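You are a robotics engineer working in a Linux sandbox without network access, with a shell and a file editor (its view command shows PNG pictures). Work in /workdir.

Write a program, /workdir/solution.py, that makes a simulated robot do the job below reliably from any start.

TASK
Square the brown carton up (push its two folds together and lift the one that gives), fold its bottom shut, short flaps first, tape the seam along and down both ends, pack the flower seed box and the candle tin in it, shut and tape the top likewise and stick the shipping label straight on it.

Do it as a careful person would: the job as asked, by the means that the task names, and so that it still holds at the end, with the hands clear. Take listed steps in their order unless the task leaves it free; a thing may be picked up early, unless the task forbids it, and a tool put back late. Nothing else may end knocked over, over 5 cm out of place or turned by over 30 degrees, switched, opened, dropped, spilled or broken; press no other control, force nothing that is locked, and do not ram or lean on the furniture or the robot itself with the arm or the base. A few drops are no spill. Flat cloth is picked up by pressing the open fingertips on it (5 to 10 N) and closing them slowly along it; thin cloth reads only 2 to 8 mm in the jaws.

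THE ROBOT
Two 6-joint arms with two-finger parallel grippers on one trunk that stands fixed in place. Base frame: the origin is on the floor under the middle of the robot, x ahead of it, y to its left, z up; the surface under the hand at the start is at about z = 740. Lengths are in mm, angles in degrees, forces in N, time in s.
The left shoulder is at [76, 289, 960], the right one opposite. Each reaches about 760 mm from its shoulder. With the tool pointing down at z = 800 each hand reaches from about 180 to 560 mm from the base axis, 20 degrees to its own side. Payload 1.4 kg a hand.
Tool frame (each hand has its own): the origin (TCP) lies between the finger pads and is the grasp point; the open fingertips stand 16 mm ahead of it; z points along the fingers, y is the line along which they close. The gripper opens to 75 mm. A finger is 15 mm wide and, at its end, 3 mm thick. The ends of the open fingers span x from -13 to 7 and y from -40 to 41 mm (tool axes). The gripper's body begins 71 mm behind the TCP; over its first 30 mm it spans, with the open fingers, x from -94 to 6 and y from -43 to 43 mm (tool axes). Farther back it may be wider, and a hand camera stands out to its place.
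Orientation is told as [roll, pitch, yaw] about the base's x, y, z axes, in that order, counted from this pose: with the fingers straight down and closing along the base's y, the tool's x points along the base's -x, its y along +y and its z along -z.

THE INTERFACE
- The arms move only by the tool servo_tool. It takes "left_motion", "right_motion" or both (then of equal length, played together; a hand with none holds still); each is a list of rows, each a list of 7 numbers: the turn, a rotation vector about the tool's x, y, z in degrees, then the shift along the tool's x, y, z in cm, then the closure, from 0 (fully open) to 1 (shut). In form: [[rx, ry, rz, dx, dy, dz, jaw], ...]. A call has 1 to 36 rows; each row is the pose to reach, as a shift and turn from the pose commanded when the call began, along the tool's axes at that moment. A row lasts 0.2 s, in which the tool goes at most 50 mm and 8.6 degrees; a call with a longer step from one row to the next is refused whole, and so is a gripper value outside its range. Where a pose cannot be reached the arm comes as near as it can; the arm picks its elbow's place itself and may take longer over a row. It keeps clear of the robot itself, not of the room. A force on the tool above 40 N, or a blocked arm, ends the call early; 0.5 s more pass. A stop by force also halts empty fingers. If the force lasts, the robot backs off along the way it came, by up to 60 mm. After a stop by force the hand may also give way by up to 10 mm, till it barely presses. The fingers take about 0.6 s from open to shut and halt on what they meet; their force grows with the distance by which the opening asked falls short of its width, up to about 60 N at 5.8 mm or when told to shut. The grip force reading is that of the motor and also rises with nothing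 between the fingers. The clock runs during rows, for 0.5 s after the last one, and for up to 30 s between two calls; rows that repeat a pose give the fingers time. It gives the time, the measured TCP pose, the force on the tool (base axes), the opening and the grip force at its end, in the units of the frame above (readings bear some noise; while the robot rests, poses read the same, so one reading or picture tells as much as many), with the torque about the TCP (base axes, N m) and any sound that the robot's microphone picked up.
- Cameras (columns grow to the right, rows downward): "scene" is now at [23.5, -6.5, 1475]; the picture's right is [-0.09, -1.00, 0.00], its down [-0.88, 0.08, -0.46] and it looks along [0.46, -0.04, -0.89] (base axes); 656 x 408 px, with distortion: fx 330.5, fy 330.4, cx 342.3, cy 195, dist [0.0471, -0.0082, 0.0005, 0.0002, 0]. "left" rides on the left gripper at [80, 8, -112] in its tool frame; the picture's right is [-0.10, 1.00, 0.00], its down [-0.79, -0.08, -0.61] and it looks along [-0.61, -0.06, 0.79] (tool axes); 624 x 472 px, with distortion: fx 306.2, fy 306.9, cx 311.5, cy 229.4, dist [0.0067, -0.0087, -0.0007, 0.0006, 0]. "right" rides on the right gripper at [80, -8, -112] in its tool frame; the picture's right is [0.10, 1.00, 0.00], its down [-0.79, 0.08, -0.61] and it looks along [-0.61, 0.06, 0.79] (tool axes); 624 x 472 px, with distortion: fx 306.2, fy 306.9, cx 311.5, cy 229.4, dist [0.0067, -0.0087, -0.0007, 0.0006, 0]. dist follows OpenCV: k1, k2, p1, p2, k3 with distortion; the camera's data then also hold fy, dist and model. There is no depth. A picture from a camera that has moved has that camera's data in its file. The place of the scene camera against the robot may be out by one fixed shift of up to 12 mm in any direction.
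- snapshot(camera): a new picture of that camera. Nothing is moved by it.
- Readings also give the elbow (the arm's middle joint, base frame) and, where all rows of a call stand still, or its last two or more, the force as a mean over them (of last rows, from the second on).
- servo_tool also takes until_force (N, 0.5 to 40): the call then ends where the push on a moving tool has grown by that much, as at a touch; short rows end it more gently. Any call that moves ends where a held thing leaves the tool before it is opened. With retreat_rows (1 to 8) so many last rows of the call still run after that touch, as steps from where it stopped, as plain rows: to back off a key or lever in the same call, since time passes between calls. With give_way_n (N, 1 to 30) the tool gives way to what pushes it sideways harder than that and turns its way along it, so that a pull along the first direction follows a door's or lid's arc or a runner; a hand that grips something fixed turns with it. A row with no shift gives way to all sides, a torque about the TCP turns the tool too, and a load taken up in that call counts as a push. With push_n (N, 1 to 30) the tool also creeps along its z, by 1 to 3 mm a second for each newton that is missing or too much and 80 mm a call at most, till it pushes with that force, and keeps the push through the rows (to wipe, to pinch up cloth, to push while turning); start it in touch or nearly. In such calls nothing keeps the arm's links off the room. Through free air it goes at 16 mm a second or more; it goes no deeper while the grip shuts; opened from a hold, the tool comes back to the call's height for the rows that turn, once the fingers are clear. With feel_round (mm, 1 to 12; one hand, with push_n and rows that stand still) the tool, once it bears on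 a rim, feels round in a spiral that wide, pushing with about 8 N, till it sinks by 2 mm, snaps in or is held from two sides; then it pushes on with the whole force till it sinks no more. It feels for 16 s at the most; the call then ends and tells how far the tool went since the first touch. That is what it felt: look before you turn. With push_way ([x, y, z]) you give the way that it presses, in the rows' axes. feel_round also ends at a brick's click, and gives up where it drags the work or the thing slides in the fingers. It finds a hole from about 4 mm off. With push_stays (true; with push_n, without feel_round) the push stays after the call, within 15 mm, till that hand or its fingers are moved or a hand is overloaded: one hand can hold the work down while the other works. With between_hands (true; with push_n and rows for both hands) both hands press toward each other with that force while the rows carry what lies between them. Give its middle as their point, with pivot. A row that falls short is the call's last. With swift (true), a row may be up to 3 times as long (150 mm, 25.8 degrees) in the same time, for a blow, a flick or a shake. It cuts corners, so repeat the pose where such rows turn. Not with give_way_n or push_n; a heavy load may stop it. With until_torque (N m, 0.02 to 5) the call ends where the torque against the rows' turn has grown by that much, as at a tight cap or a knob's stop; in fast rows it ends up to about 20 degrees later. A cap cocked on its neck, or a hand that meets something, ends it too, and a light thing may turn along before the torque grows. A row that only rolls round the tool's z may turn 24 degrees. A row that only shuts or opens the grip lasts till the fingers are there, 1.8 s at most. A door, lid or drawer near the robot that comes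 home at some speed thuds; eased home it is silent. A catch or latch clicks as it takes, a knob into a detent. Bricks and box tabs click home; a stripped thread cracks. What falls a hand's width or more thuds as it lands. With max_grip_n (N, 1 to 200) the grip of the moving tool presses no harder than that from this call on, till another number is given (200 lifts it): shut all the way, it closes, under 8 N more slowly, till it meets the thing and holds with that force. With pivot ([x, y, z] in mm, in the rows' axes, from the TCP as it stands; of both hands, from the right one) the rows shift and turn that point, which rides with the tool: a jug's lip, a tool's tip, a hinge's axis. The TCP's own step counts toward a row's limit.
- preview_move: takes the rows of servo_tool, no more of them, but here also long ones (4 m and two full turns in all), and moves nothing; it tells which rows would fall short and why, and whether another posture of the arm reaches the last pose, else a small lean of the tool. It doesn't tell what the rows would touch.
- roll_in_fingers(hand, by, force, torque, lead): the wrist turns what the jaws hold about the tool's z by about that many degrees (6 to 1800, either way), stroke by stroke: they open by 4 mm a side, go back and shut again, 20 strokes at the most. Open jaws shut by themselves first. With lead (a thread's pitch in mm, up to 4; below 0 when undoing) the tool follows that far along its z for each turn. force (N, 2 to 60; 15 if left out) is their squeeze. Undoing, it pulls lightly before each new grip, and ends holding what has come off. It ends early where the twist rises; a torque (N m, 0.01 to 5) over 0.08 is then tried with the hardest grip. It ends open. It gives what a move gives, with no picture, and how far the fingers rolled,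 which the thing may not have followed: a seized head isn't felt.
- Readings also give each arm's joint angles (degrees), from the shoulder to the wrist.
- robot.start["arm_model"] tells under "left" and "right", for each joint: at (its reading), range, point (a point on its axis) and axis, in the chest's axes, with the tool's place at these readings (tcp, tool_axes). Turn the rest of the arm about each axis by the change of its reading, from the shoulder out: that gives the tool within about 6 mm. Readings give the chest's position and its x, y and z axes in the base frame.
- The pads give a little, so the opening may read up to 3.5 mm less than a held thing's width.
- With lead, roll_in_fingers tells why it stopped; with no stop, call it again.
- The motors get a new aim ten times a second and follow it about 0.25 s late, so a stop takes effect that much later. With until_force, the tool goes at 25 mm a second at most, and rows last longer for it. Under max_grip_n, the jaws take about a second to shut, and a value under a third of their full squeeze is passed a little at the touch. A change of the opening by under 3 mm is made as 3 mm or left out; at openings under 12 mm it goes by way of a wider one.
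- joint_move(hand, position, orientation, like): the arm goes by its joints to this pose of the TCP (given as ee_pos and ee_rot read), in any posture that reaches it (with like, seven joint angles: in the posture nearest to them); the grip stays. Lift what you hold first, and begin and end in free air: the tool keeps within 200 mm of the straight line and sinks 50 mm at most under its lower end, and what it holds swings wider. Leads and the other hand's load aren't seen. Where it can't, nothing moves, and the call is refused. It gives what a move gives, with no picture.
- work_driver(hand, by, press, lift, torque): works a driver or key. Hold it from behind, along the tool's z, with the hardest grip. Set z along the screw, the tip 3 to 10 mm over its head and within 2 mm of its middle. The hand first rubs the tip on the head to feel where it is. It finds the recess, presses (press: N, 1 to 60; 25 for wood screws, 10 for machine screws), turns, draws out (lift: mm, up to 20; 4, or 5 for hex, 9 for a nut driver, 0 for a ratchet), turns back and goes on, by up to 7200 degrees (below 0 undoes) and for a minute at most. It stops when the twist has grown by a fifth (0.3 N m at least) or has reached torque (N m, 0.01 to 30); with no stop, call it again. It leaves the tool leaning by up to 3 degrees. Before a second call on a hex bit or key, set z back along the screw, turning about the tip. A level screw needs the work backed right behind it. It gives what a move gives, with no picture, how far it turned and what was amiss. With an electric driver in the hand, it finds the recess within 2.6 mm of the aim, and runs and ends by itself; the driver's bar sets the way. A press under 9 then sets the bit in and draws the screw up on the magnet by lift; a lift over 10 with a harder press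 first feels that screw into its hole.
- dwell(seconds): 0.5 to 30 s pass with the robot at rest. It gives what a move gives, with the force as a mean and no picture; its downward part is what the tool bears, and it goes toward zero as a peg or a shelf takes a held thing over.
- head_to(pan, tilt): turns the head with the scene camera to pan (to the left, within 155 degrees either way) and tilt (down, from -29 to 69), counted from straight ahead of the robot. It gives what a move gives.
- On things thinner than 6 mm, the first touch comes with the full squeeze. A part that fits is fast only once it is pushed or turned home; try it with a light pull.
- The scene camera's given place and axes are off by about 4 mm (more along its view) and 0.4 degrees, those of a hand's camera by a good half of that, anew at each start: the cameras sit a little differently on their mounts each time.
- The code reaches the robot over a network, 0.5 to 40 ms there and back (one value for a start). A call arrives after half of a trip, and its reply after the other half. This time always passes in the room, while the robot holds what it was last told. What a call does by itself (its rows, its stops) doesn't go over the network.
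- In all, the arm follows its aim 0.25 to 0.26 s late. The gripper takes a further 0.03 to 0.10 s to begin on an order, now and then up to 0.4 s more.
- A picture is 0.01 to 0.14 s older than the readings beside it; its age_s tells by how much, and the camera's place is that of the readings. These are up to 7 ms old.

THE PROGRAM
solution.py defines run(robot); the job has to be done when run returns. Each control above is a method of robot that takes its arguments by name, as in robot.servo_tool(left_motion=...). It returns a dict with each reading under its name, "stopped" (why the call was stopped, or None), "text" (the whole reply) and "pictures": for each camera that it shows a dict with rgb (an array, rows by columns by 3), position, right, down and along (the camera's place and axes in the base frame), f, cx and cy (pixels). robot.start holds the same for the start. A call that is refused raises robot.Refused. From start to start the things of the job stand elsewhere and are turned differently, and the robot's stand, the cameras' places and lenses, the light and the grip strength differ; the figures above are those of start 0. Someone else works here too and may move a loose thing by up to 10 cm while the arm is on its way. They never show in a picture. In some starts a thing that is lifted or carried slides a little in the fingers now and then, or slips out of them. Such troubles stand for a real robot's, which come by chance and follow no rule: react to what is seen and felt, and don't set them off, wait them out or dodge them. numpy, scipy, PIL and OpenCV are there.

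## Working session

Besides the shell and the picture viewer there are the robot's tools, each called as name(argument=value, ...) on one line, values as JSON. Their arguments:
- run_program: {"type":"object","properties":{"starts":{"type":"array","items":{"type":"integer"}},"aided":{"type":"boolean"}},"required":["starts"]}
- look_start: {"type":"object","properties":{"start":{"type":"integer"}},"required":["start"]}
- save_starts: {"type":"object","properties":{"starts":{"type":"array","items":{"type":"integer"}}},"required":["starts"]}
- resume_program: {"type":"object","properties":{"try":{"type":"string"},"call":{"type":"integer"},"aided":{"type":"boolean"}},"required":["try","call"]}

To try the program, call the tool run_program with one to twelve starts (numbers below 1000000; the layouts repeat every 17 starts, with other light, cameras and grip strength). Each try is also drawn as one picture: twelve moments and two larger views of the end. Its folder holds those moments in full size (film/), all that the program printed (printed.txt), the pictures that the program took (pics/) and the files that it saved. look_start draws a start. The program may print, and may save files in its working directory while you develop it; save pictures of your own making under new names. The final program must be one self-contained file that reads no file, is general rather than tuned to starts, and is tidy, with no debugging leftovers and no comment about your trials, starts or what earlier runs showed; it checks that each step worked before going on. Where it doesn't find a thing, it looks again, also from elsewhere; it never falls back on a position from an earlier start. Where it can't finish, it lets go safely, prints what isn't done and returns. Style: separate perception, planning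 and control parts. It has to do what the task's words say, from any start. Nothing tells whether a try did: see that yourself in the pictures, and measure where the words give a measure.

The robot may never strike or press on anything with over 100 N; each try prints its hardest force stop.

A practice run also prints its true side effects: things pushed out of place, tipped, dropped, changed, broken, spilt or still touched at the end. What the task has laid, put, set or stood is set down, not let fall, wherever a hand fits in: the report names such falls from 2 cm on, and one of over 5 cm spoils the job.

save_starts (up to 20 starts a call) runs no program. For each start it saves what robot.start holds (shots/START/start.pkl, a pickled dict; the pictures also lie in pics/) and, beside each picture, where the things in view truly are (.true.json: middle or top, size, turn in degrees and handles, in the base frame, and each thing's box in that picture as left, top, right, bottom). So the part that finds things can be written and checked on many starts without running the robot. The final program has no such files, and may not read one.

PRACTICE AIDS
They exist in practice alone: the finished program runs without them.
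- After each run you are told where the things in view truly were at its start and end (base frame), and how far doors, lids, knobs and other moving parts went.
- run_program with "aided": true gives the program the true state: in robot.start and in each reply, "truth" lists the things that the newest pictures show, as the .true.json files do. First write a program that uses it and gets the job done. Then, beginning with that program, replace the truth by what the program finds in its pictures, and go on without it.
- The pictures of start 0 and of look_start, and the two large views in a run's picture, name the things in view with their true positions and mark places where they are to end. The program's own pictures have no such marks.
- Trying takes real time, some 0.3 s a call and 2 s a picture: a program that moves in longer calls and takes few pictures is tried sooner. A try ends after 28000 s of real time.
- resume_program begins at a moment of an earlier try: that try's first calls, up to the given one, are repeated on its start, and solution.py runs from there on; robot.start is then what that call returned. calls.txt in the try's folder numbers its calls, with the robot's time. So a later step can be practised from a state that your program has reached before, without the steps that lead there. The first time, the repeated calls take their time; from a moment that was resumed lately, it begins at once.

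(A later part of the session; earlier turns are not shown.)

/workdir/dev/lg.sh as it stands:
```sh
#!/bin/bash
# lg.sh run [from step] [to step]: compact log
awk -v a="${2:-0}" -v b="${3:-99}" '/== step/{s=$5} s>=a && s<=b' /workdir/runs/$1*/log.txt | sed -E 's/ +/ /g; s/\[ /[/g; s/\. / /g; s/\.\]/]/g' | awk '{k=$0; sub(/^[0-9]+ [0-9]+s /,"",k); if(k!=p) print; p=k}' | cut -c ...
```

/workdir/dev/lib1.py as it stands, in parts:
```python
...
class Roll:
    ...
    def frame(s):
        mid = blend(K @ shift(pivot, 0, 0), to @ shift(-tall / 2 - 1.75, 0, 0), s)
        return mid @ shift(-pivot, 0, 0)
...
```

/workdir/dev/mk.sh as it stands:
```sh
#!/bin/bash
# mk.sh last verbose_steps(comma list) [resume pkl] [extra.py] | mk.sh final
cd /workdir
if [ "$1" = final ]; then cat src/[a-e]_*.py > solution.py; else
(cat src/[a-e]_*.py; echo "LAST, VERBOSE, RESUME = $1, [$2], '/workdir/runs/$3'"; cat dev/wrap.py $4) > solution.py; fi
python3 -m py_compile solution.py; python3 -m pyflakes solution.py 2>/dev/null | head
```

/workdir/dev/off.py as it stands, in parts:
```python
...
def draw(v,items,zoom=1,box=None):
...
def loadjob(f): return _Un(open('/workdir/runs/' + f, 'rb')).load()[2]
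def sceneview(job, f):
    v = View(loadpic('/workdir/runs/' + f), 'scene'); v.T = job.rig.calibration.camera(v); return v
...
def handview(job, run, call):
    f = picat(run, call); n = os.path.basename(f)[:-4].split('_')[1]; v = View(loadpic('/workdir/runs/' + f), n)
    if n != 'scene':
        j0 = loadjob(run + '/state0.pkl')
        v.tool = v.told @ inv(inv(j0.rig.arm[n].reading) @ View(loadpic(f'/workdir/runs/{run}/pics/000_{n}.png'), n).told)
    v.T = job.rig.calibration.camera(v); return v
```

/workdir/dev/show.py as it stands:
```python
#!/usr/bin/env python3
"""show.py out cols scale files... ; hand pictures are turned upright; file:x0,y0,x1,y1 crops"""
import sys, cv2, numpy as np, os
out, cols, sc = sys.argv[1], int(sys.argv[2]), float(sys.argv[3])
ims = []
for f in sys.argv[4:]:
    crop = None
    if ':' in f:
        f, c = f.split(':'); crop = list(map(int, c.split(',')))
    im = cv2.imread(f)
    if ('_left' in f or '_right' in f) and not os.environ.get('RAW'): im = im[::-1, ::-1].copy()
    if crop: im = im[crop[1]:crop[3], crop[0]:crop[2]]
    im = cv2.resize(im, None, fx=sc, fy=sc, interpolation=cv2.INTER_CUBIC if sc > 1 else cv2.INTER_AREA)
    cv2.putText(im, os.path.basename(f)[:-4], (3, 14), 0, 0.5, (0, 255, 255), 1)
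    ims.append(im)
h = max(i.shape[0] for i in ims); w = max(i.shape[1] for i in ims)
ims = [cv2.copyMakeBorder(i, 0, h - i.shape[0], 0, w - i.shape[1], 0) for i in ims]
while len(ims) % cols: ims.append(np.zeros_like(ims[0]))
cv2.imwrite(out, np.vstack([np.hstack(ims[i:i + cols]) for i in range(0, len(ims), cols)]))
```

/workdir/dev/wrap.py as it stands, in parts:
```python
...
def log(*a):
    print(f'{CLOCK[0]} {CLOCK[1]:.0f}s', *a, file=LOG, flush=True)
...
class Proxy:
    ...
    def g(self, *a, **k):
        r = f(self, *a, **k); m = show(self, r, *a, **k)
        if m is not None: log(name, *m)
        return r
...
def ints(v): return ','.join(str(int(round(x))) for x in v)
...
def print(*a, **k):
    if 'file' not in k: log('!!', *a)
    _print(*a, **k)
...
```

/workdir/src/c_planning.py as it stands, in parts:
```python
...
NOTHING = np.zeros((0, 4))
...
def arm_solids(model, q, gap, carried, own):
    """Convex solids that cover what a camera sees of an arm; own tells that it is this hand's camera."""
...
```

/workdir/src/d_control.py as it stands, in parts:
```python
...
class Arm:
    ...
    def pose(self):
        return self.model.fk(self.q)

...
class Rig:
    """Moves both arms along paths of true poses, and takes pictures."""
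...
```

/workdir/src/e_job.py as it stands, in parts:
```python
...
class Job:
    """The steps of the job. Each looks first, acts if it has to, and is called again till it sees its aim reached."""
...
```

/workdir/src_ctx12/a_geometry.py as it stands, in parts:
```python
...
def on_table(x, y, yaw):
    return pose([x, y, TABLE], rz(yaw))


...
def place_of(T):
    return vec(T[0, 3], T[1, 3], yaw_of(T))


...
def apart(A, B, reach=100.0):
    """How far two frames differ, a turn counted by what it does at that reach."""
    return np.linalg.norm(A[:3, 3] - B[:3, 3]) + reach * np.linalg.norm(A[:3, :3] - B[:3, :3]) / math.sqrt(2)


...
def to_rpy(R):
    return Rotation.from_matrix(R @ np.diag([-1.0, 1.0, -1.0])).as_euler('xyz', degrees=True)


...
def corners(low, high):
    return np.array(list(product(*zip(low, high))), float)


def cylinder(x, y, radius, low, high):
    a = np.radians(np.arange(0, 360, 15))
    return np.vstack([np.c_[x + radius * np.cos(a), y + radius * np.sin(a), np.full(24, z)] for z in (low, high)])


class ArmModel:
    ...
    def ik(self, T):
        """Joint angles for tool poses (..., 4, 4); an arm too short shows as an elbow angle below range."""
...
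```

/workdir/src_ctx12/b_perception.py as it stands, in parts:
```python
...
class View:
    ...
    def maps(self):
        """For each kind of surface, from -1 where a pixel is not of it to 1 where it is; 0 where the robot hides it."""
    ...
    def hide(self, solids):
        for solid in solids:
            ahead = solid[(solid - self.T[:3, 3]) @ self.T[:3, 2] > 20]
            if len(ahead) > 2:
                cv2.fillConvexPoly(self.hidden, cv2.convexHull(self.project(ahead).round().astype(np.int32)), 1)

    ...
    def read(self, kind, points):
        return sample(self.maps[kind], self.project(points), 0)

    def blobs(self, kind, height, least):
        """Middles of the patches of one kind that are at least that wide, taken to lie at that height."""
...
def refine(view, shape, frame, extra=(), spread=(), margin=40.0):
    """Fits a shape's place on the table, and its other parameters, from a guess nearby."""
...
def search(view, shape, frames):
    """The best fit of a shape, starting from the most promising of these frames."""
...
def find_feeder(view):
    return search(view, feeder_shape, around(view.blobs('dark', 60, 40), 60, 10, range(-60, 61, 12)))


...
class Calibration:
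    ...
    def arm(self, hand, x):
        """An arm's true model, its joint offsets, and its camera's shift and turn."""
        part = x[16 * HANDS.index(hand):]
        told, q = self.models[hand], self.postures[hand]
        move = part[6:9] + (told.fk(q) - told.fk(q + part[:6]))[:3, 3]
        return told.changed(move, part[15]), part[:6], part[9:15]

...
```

```bash
cd /workdir && for d in runs/0[5-9]*; do awk -v d=${d#runs/} '/== step/{s=$5} / grip (left|right)/{g=$2+0; c=$1} /!! trouble: stopped.*held thing/{print d, "step", s, "dt", $2-g, "calls", $1-c, $7,$8; f=1} f&&/find (flower|candle|tape)/{$1="";$2=""; print "     ",$0; f=0}' $d/log.txt 2>/dev/null; done | cut -c1-120; grep -n "class TableMap" -A48 src/b_perception.py
```

```text
061_start15 step 7 dt 256 calls 195 row 4
063_start15 step 10 dt 3 calls 3 row 9
        find tape gun [ 454.1 -561.3 8.7] [] q0.64
064_start0 step 12 dt 7 calls 5 row 9
        find flower seed box [430.3 226.1 -7.7] [] q0.69 true [427. 226. 173.]
064_start0 step 13 dt 2 calls 3 row 7
        find candle tin [402.6 223.4 6.7] [] q0.74 true [400. 224. 169.]
065_start0 step 15 dt 7 calls 5 row 13
        find tape gun [ 507.4 -567.4 -1.5] [] q0.62
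069_start23 step 10 dt 7 calls 5 row 16
074_start22 step 10 dt 4 calls 7 row 6
        find tape gun [ 556.4 -638.9 -16.8] [] q0.71
074_start24 step 3 dt 4 calls 3 row 7
        find flower seed box [435.3 55.1 -5.9] [] q0.85 true [435. 53. -4.]
074_start24 step 16 dt 5 calls 3 row 17
077_start26 step 3 dt 4 calls 3 row 6
        find flower seed box [462.5 -47.8 167.7] [] q0.83 true [464. -52. 168.]
077_start26 step 13 dt 2 calls 3 row 5
        find candle tin [434.8 138.2 10.4] [] q0.83 true [437. 136. 111.]
077_start27 step 10 dt 138 calls 189 row 7
        find tape gun [ 389.6 -554.1 -0.4] [] q0.78
085_start47 step 14 dt 5 calls 3 row 19
        find tape gun [ 477.9 -669.9 -11. ] [] q0.75
087_start51 step 4 dt 2 calls 3 row 6
        find candle tin [371.2 53.8 5.1] [] q0.83 true [ 373. 53. -127.]
087_start51 step 10 dt 94 calls 130 row 32
        find tape gun [ 450.8 -363.9 32.4] [] q0.69
087_start51 step 15 dt 90 calls 128 row 26
        find tape gun [ 469.7 -324.4 26.1] [] q0.66
093_start61 step 4 dt 26 calls 21 row 19
        find candle tin [ 646.9 -155.9 -9.3] [] q0.49 true [ 643. -149. 4.]
384:class TableMap:
385-    """How far each place on the table is from its edge and from anything that stands on it or overhangs it."""
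386-    CELL, LOW = 5.0, vec(100, -900)
387-
388-    def __init__(self, view, ignored, overhang):
389-        xs, ys = np.arange(self.LOW[0], 950, self.CELL), np.arange(self.LOW[1], 700, self.CELL)
390-        grid = np.stack(np.broadcast_arrays(xs[:, None], ys[None], TABLE), -1)
391-        bare = cv2.blur(view.read('table', grid), (3, 3)) > 0
392-        cover = np.zeros(view.warm.shape, np.uint8)
393-        for solid in ignored:
394-            cv2.fillConvexPoly(cover, cv2.convexHull(view.project(solid).round().astype(np.int32)), 1)
395-        cover = cv2.dilate(cover, np.ones((9, 9), np.uint8)).astype(np.float32)
396-        top = cv2.convexHull(cv2.findNonZero(ndimage.binary_opening(bare, iterations=3).astype(np.uint8)))
397-        within = cv2.fillConvexPoly(np.zeros(bare.shape, np.uint8), top, 1) > 0
398-        free = (bare | (sample(cover, view.project(grid), 0) > 0.5)) & within & (overhang.distance(grid + FEEDER_TOP * Z) > 3)
399-        self.free = ndimage.distance_transform_edt(free) * self.CELL
400-        self.inside = ndimage.distance_transform_edt(within) * self.CELL
401-
402-    def look_up(self, field, points):
403-        index = (np.asarray(points, float)[..., :2] - self.LOW) / self.CELL
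404-        return ndimage.map_coordinates(field, np.moveaxis(index, -1, 0), order=1)
405-
406-    def room(self, points):
407-        return self.look_up(self.free, points)
408-
409-    def from_edge(self, points):
410-        return self.look_up(self.inside, points)
411-
412-
413-# The flat carton is the target by which the arms and the cameras are calibrated.
414-
415-def flat_outline():
416-    """Edge points of the flat carton in its own frame: upper layer, lower layer, direction, outward."""
417-    left, right = -108.5, 258.5
418-    sides = [((left + 3, -SHORT_TIP, 7.5), (36, -SHORT_TIP, 11)), ((46, -LONG_TIP, 12.5), (right - 3, -LONG_TIP, 12.5)),
419-             ((right, 4 - LONG_TIP, 12.5), (right, -56, 12.5)), ((right + 4, -45, 12), (right + 4, 45, 12)),
420-             ((right, 56, 12.5), (right, LONG_TIP - 4, 12.5)), ((right - 3, LONG_TIP, 12.5), (46, LONG_TIP, 12.5)),
421-             ((36, SHORT_TIP, 11), (left + 3, SHORT_TIP, 7.5)), ((left, LONG_TIP - 4, 7), (left, 56, 7)),
422-             ((left - 3.5, 45, 7), (left - 3.5, -45, 7)), ((left, -56, 7), (left, 4 - LONG_TIP, 7))]
423-    upper, along = [], []
424-    for a, b in sides:
425-        n = round(math.dist(a, b) / 10)
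426-        upper += list(np.linspace(a, b, n))
427-        along += [unit(np.subtract(b, a))] * n
428-    upper, along = np.array(upper), np.array(along)
429-    lower = upper.copy()
430-    lower[:, 2] = 5 * np.clip((upper[:, 0] - 110) / 150, 0, 1)
431-    ends = np.abs(along[:, 0]) > 0.9
432-    lower[ends, 1] = np.sign(upper[ends, 1]) * np.where(upper[ends, 0] < 110, LONG_TIP, SHORT_TIP)
```

```bash
cd /workdir && cat > dev/x_label.py <<'EOF'
_creep = Rig.creep
def creep(g, hand, f):
    _creep(g, hand, f)
    g.robot.snapshot(camera=hand); g.robot.snapshot(camera='scene')
    log('q', ints(g.arm[hand].q), 'rpy', to_rpy(g.arm[hand].pose[:3, :3]), g.arm[hand].pose[:3, 3], g.arm[hand].trim)
Rig.creep = creep
def attempt(self, step):
    step(); return True
Job.attempt = attempt
EOF
dev/mk.sh 17 "16" 093_start58/state16.pkl dev/x_label.py
```

```text
(no output)
```

resume_program(try="093_start58", call=1049, aided=true)

```text
start 58: the program ran to its end; ended at 1111 s after 31 calls; force stops 0; side effects: none; picture: runs/094_start58/film.png
truly, at the start (base frame, mm): brown carton middle [439.0, -166.0, 742.0], turned -104.0 degrees; flower seed box middle [393.0, 54.0, 760.0], turned -5.0 degrees; brown carton inside top [396.0, -155.0, 818.0], turned -104.0 degrees; candle tin middle [365.0, 161.0, 761.0], turned 73.0 degrees; shipping label middle [621.0, 59.0, 815.0], turned -82.0 degrees; brown carton front bottom flap middle [353.0, -144.0, 742.0], turned to 0.0 degrees (shut 90.0, open 0.0); spare tape roll middle [435.0, 305.0, 764.0], turned -90.0 degrees; brown carton left bottom flap middle [365.0, -111.0, 748.0], turned to 0.0 degrees (shut 90.0, open 0.0); brown carton back bottom flap middle [315.0, -289.0, 751.0],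 turned to 0.0 degrees (shut 90.0, open 0.0); brown carton left wall middle [447.0, -132.0, 748.0], turned to 2.0 degrees (shut 90.0, open 0.0); brown carton back wall middle [401.0, -311.0, 751.0], turned to 178.0 degrees (shut 90.0, open 0.0); brown carton left top flap middle [530.0, -153.0, 748.0], turned to 0.0 degrees (shut 90.0, open 0.0); brown carton front top flap middle [525.0, -188.0, 742.0], turned to 0.0 degrees (shut 90.0, open 0.0); brown carton back top flap middle [487.0, -333.0, 751.0], turned to 0.0 degrees (shut 90.0, open 0.0); label feeder middle [646.0, 63.0, 777.0], turned -82.0 degrees; spare printer roll middle [655.0, 275.0, 780.0], turned -90.0 degrees
truly, at the end (base frame, mm): brown carton middle [461.0, -188.0, 792.0], turned -165.0 degrees; flower seed box middle [452.0, -160.0, 767.0], turned 14.0 degrees; brown carton inside top [441.0, -114.0, 748.0], turned -165.0 degrees; candle tin middle [417.0, -100.0, 766.0], turned -88.0 degrees; shipping label middle [621.0, 59.0, 815.0], turned -82.0 degrees; label feeder middle [646.0, 63.0, 777.0], turned -82.0 degrees; brown carton left wall middle [546.0, -85.0, 792.0], turned to 87.9 degrees (shut 90.0, open 0.0); brown carton back wall middle [415.0, -41.0, 792.0], turned to 92.1 degrees (shut 90.0, open 0.0); brown carton left top flap middle [509.0, -96.0, 839.0], turned to 90.7 degrees (shut 90.0, open 0.0); brown carton left bottom flap middle [509.0, -96.0, 745.0], turned to 89.7 degrees (shut 90.0, open 0.0); brown carton back top flap middle [425.0, -78.0, 843.0], turned to 90.3 degrees (shut 90.0, open 0.0); brown carton back bottom flap middle [425.0, -78.0, 742.0], turned to 90.0 degrees (shut 90.0, open 0.0); brown carton front top flap middle [451.0, -151.0, 843.0],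 turned to 90.3 degrees (shut 90.0, open 0.0); brown carton front bottom flap middle [451.0, -151.0, 742.0], turned to 90.0 degrees (shut 90.0, open 0.0); spare printer roll middle [655.0, 275.0, 780.0], turned -90.0 degrees; spare tape roll middle [435.0, 305.0, 764.0], turned -90.0 degrees
truly, parts that move: brown carton front bottom flap turns from 90 (shut) to 0 (open) degrees: 0 at the start, -0.9 to 90.3 on the way, 90 at the end; brown carton left bottom flap turns from 90 (shut) to 0 (open) degrees: 0 at the start, 0 to 141.3 on the way, 89.7 at the end; brown carton back bottom flap turns from 90 (shut) to 0 (open) degrees: 0 at the start, -11.2 to 90.3 on the way, 90 at the end; brown carton left wall turns from 90 (shut) to 0 (open) degrees: 2 at the start, 2 to 135 on the way, 87.9 at the end; brown carton back wall turns from 90 (shut) to 0 (open) degrees: 178 at the start, 45 to 178 on the way, 92.1 at the end; brown carton left top flap turns from 90 (shut) to 0 (open) degrees: 0 at the start, 0 to 149.3 on the way, 90.7 at the end; brown carton front top flap turns from 90 (shut) to 0 (open) degrees: 0 at the start, -1.2 to 90.3 on the way, 90.3 at the end; brown carton back top flap turns from 90 (shut) to 0 (open) degrees: 0 at the start, -1.4 to 90.3 on the way, 90.3 at the end
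[16:1049] Traceback (most recent call last):
  File "solution.py", line 2669, in run
    if not job.attempt(step):
           ~~~~~~~~~~~^^^^^^
  File "solution.py", line 2682, in attempt
    step(); return True
    ~~~~^^
  File "solution.py", line 2498, in label
    self.lay_label() if self.label_hand else self.take_label()
                                             ~~~~~~~~~~~~~~~^^
  File "solution.py", line 2442, in take_label
    raise Trouble('the fingers have missed the label')
<run_path>.Trouble: the fingers have missed the label
```

```bash
cd /workdir && dev/lg.sh 094_start58 16 16 | grep -v "pic " | head -24;  P=runs/094_start58/pics; python3 dev/show.py tmp/a.png 2 0.8 $(ls $P/*.png | tail -2)
```

```text
1049 1089s == step 16 stick the label on
1050 1089s find carton [436.1 -115.1 14.8] [93 90 81 88] q0.96
1050 1089s find shipping label [619.6 59 8.2] [] q0.92 true [621 59 -82]
1052 1098s play R 536,49,853 lag 4,-4,27 F 0,1,-1 |
1054 1099s play R 538,49,870 lag 3,-4,11 F -1,-2,-1 |
1056 1099s play R 544,47,879 lag -4,-2,1 F -1,-1,0 |
1058 1100s play R 545,47,880 lag -4,-2,0 F 2,2,0 |
1060 1101s refit q0.75 d14
1060 1101s approach right shipping label [632.1 63.4 7.8]
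1062 1102s label [620.5 60.1 8 ] z 7.6
1064 1104s play R 550,51,824 lag -14,-6,-2 F 0,0,0 |
1066 1105s play R 559,54,826 lag -14,-7,-4 F 0,-1,0 |
1068 1106s play R 558,51,815 lag -5,-3,7 F -2,-1,0 |
1070 1107s play R 563,50,810 lag -2,-1,11 F -1,-1,0 |
1072 1108s play R 569,51,810 lag -2,-1,11 F -2,-1,0 |
1074 1108s play R 578,52,809 lag -1,-1,12 F -1,-1,0 |
1076 1108s q 50,68,67,-5,138,-63 rpy [-64.4 4.5 87.1] [565.2 53.4 815.4] [-1 -2.5 1.3 2.5 -2.5 2.5]
1080 1111s play R 544,44,800 lag 3,3,23 F 1,1,-1 |
1080 1111s !! Traceback (most recent call last):
 File "solution.py", line 2669, in run
 if not job.attempt(step):
 ~~~~~~~~~~~^^^^^^
 File "solution.py", line 2682, in attempt
 step(); return True
```

View /workdir/tmp/a.png

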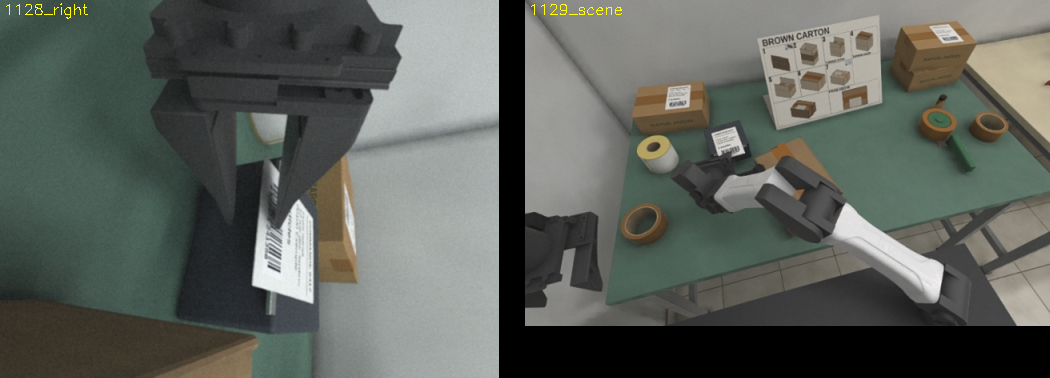

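```bash
cd /workdir && cat > tmp/t.py <<'EOF'
exec(open('/workdir/dev/off.py').read())
job=loadjob('093_start60/state16.pkl')
ims=[]
for c in (1064,1192,1194,1200,1202,1204,1208):
    v=sceneview(job,f'093_start60/pics/{c}_scene.png'); r=find_feeder(v); r2=refine(v,feeder_shape,job.feeder)
    print(c,place_of(r.frame) if r.frame is not None else None,round(r.quality,2),round(r2.quality,2),v.blobs('dark',60,40)[:,:2].round().tolist())
    if c in (1192,1208): ims.append(np.uint8(127+127*v.maps['dark']))
cv2.imwrite('tmp/a.png',np.hstack(ims))
EOF
python3 tmp/t.py
```

```text
1064 [592.8  63.7 -24.1] 0.9 0.89 [[542.0, -593.0], [794.0, 103.0], [500.0, 0.0], [435.0, 565.0], [462.0, -131.0], [188.0, -640.0], [465.0, 246.0]]
1192 [341.3 566.7 -73.6] -0.13 0.92 [[495.0, -527.0], [486.0, -7.0], [424.0, 549.0]]
1194 [498.3 620.5 -72.6] -0.01 0.91 [[490.0, -528.0], [424.0, 549.0], [465.0, 244.0]]
1200 [590.1 562.4   5.6] 0.5 0.91 [[453.0, 592.0], [489.0, -528.0], [492.0, -5.0]]
1202 [497.8 621.3 -71.2] -0.02 0.92 [[493.0, -528.0], [485.0, -7.0], [425.0, 550.0], [466.0, 245.0]]
1204 [495.9 621.1 -72.4] -0.02 0.92 [[496.0, -527.0], [489.0, -6.0], [425.0, 550.0]]
1208 [594.2  63.9 -24.1] 0.91 0.91 [[498.0, -523.0], [503.0, 5.0], [465.0, 243.0]]
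```

View /workdir/tmp/a.png

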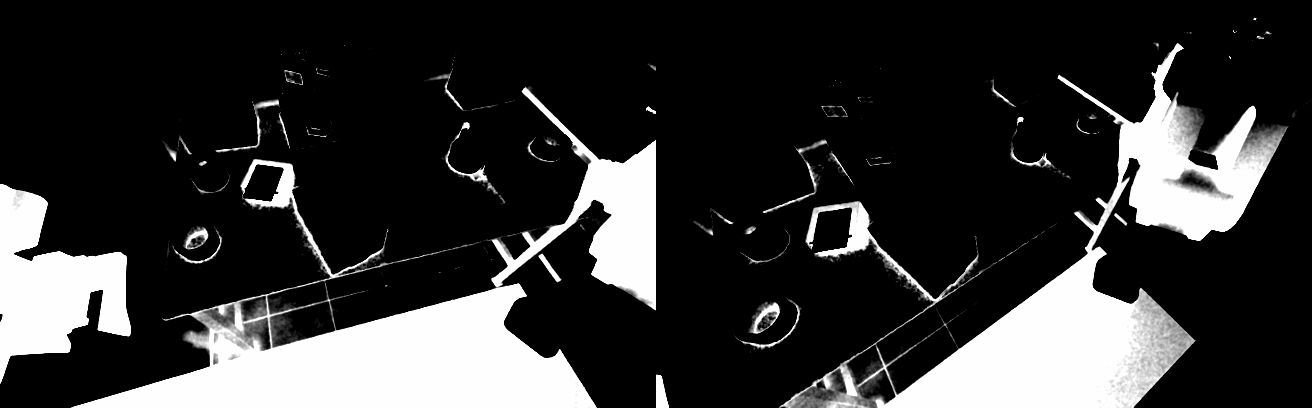

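```bash
cd /workdir && sed -n 41,49p dev/off.py; cat > tmp/t.py <<'EOF'
exec(open('/workdir/dev/off.py').read())
import re
cases=[]
for d in sorted(glob.glob('runs/087_*')+glob.glob('runs/093_*')):
    run=d[5:]; last={}
    for l in open(d+'/log.txt'):
        m=re.search(r'== step (\d+)',l)
        if m: step=m[1]
        m=re.search(r'find (flower seed box|candle tin) .* true \[(.*)\]',l)
        if m: cur=(m[1],[float(x) for x in m[2].split()])
        if 'find tape gun' in l or 'find shipping' in l or ' grip ' in l: cur=None
        if 'refit' in l and cur and step in ('3','4','12','13') and run not in('087_start52',) :
            job=loadjob(f'{run}/state{step}.pkl'); v=handview(job,run,int(l.split()[0]))
            if v.name!='scene':
                a=job.rig.arm[v.name]; v.hide(arm_solids(a.model,a.told.ik(v.tool)+a.offset,75,NOTHING,True)); cases.append((run,step,cur,v))
pickle.dump(cases,open('tmp/cases.pkl','wb'))
def box2(): return dict(thing=[corners((-42.5, -21, 0), (42.5, 21, 40))], green=[corners((-42.5, -21, 39), (42.5, 21, 40))]+[corners((x,-21,0),(x+.1,21,40)) for x in (-42.5,42.4)])
def box3(): return dict(thing=[corners((-42.5, -21, 0), (42.5, 21, 40))])
def tin2(): return dict(thing=[cylinder(0, 0, 27.5, 0, 42)], yellow=[cylinder(0, 0, 24, 41, 42),cylinder(0,0,27,2,31)])
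def tin3(): return dict(thing=[cylinder(0, 0, 27.5, 0, 42)])
for run,step,(name,t),v in cases:
    T=on_table(*t); out=[]
    for s in ((box_shape,box2,box3) if 'box' in name else (tin_shape,tin2,tin3)):
        r=refine(v,s,T); out.append('%4.0f,%3.0f q%.2f'%(*(r.frame[:2,3]-T[:2,3]),r.quality))
    if min(apart(r.frame,T,0),99)<60: print(run[9:],step,name[-3:],v.name[0],'L%2.0f'%np.degrees(np.arccos(-v.tool[2,2])),*out,sep=' ')
EOF
python3 tmp/t.py > tmp/o.txt; wc -l tmp/o.txt; awk '{gsub(/,/," "); a=0; for(i=6;i<=NF;i++) if($i+0>5||$i+0<-5) a=1; if(a) print}' tmp/o.txt | sed 's/L /L/; s/  */ /g' | head -40
```

```text
            vs.append(v)
        out.append((vs[-1:] + vs[:-1], on_table(*t)))
    return job, out
def picat(run, call):
    """file of the last picture taken up to that call"""
    n = sum(1 for l in open(f'/workdir/runs/{run}/calls.txt') if l.split()[0].isdigit() and int(l.split()[0]) <= call and 'snapshot' in l)
    fs = sorted(glob.glob(f'/workdir/runs/{run}/pics/*.png'), key=lambda f: int(os.path.basename(f).split('_')[0]))
    total = sum('snapshot' in l for l in open(f'/workdir/runs/{run}/calls.txt'))
    return fs[len(fs) - 1 - (total - n)][len('/workdir/runs/'):]
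70 tmp/o.txt
48 3 box l L23 -7 5 q0.77 -1 -2 q0.88 -1 -2 q0.89
48 3 box l L23 -8 7 q0.76 -0 -3 q0.89 -0 -3 q0.89
48 3 box l L22 -8 -2 q0.69 0 1 q0.70 4 3 q0.69
48 3 box l L22 -12 -2 q0.68 -0 3 q0.72 -0 3 q0.73
48 12 box l L8 -4 -3 q0.74 -7 -8 q0.74 -7 -7 q0.75
48 12 box l L9 -4 -3 q0.75 -8 -8 q0.73 -7 -8 q0.74
48 13 tin l L8 -3 -3 q0.87 -3 -2 q0.83 -3 -2 q0.90
48 13 tin l L9 -3 -3 q0.83 -3 -3 q0.79 -3 -2 q0.87
49 12 box l L9 -4 1 q0.85 -0 0 q0.87 -0 0 q0.87
49 12 box l L8 -3 1 q0.82 -0 0 q0.85 0 0 q0.86
49 13 tin l L9 -1 -0 q0.90 -1 -0 q0.88 -2 -0 q0.92
49 13 tin l L9 -1 1 q0.87 -1 1 q0.84 -1 1 q0.87
51 4 tin l L2 53 -28 q0.83 53 -28 q0.76 53 -27 q0.82
51 12 box l L9 -1 3 q0.86 1 3 q0.88 1 3 q0.88
51 12 box l L8 -2 2 q0.84 1 2 q0.88 1 3 q0.88
51 13 tin l L9 -3 3 q0.90 -3 3 q0.87 -3 3 q0.91
51 13 tin l L9 -2 3 q0.86 -2 2 q0.83 -2 2 q0.87
57 3 box l L2 -2 -5 q0.84 -2 -6 q0.86 -2 -6 q0.86
57 12 box l L6 -2 1 q0.79 -1 2 q0.80 -1 2 q0.81
57 12 box l L6 -2 2 q0.77 -1 3 q0.79 -1 3 q0.80
57 13 tin l L8 -2 -3 q0.86 -2 -3 q0.82 -2 -3 q0.89
57 13 tin l L8 -2 -4 q0.84 -2 -4 q0.80 -2 -4 q0.86
58 13 tin l L9 -2 1 q0.89 -2 1 q0.86 -3 1 q0.91
60 12 box l L8 -3 -1 q0.71 -5 -4 q0.73 -5 -5 q0.73
60 13 tin l L8 -4 -1 q0.87 -4 -1 q0.82 -4 -1 q0.90
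61 4 tin r L27 12 5 q0.49 10 4 q0.50 10 4 q0.58
61 4 tin r L38 21 2 q0.45 27 4 q0.40 26 2 q0.46
61 4 tin r L38 20 1 q0.47 25 2 q0.41 23 2 q0.49
61 4 tin r L37 24 -5 q0.47 29 -5 q0.42 29 -4 q0.48
61 4 tin r L38 21 -8 q0.49 25 -8 q0.45 25 -8 q0.51
61 4 tin r L37 22 3 q0.43 29 4 q0.41 29 4 q0.47
61 4 tin r L38 18 4 q0.46 24 5 q0.42 26 6 q0.48
61 4 tin r L38 23 -1 q0.49 27 -1 q0.43 28 0 q0.49
61 4 tin r L38 21 -4 q0.50 25 -3 q0.45 26 -3 q0.50
62 3 box r L8 5 4 q0.90 5 4 q0.90 5 4 q0.91
63 3 box l L2 -1 -5 q0.82 -0 -6 q0.85 -0 -6 q0.85
63 12 box l L8 -2 1 q0.86 0 1 q0.88 0 1 q0.88
63 13 tin l L8 -3 1 q0.90 -2 1 q0.86 -3 1 q0.91
69 3 box r L17 5 2 q0.87 6 2 q0.89 5 3 q0.89
69 12 box l L9 -3 2 q0.90 -2 2 q0.90 -2 2 q0.91
```

```bash
cd /workdir && cat > tmp/t.py <<'EOF'
exec(open('/workdir/dev/off.py').read())
cases=pickle.load(open('tmp/cases.pkl','rb'))
B=corners((-42.5, -21, 0), (42.5, 21, 40)); top=corners((-42.5, -21, 39), (42.5, 21, 40)); ends=[corners((x,-21,0),(x+.1,21,40)) for x in (-42.5,42.4)]
C=cylinder(0, 0, 27.5, 0, 42); lid=cylinder(0, 0, 24, 41, 42)
V=dict(box=[dict(thing=[B],green=[top]),dict(thing=[B],green=[top]+ends),dict(goods=[B],green=[top]+ends),dict(goods=[B])],tin=[dict(thing=[C],yellow=[lid]),dict(goods=[C],yellow=[lid]),dict(goods=[C],yellow=[lid,cylinder(0,0,27,2,31)]),dict(goods=[C])])
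res=dict(box=[],tin=[]); ims=[]
for run,step,(name,t),v in cases:
    T=on_table(*t); m=v.maps; m['goods']=np.min([m['thing'],-m['dark'],np.maximum(-m['card'],m['yellow'])],0)
    rs=[refine(v,lambda:s,T) for s in V[name[-3:]]]; e=[apart(r.frame,T,0) for r in rs]
    if min(e)<17:
        res[name[-3:]].append(e)
        if max(e)>7: print(run,step,name,np.round(e),[round(r.quality,2) for r in rs]); ims.append(cv2.resize(np.vstack([draw(v,[(V[name[-3:]][0],T)]),np.dstack([np.uint8(127+127*m['goods'])]*3)]),None,fx=.3,fy=.3))
for k,r in res.items(): print(k,len(r),np.mean(r,0),np.max(r,0))
cv2.imwrite('tmp/a.png',np.hstack(ims[::2][:6]+ims[-1:])[...,::-1])
EOF
python3 tmp/t.py
```

```text
087_start48 3 flower seed box [9. 3. 3. 2.] [np.float64(0.77), np.float64(0.88), np.float64(0.89), np.float64(0.89)]
087_start48 3 flower seed box [10.  3.  3.  3.] [np.float64(0.76), np.float64(0.89), np.float64(0.89), np.float64(0.89)]
087_start48 3 flower seed box [8. 1. 4. 3.] [np.float64(0.69), np.float64(0.7), np.float64(0.89), np.float64(0.9)]
087_start48 3 flower seed box [12.  3.  2.  3.] [np.float64(0.68), np.float64(0.72), np.float64(0.89), np.float64(0.9)]
087_start48 12 flower seed box [ 5. 11. 10. 10.] [np.float64(0.74), np.float64(0.74), np.float64(0.75), np.float64(0.76)]
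087_start48 12 flower seed box [ 5. 12. 11. 12.] [np.float64(0.75), np.float64(0.73), np.float64(0.74), np.float64(0.74)]
093_start60 12 flower seed box [3. 7. 7. 7.] [np.float64(0.71), np.float64(0.73), np.float64(0.75), np.float64(0.75)]
093_start60 13 candle tin [ 4.  4. 15.  4.] [np.float64(0.89), np.float64(0.59), np.float64(0.4), np.float64(0.55)]
093_start61 4 candle tin [12. 13. 15. 10.] [np.float64(0.53), np.float64(0.47), np.float64(0.38), np.float64(0.49)]
093_start69 13 candle tin [ 4.  4. 11.  4.] [np.float64(0.89), np.float64(0.61), np.float64(0.45), np.float64(0.57)]
box 35 [3.8 3.4 3.4 3.4] [12.4 11.6 11.  11.6]
tin 26 [3.  3.  3.9 3. ] [12.3 13.  15.5 10.4]
```

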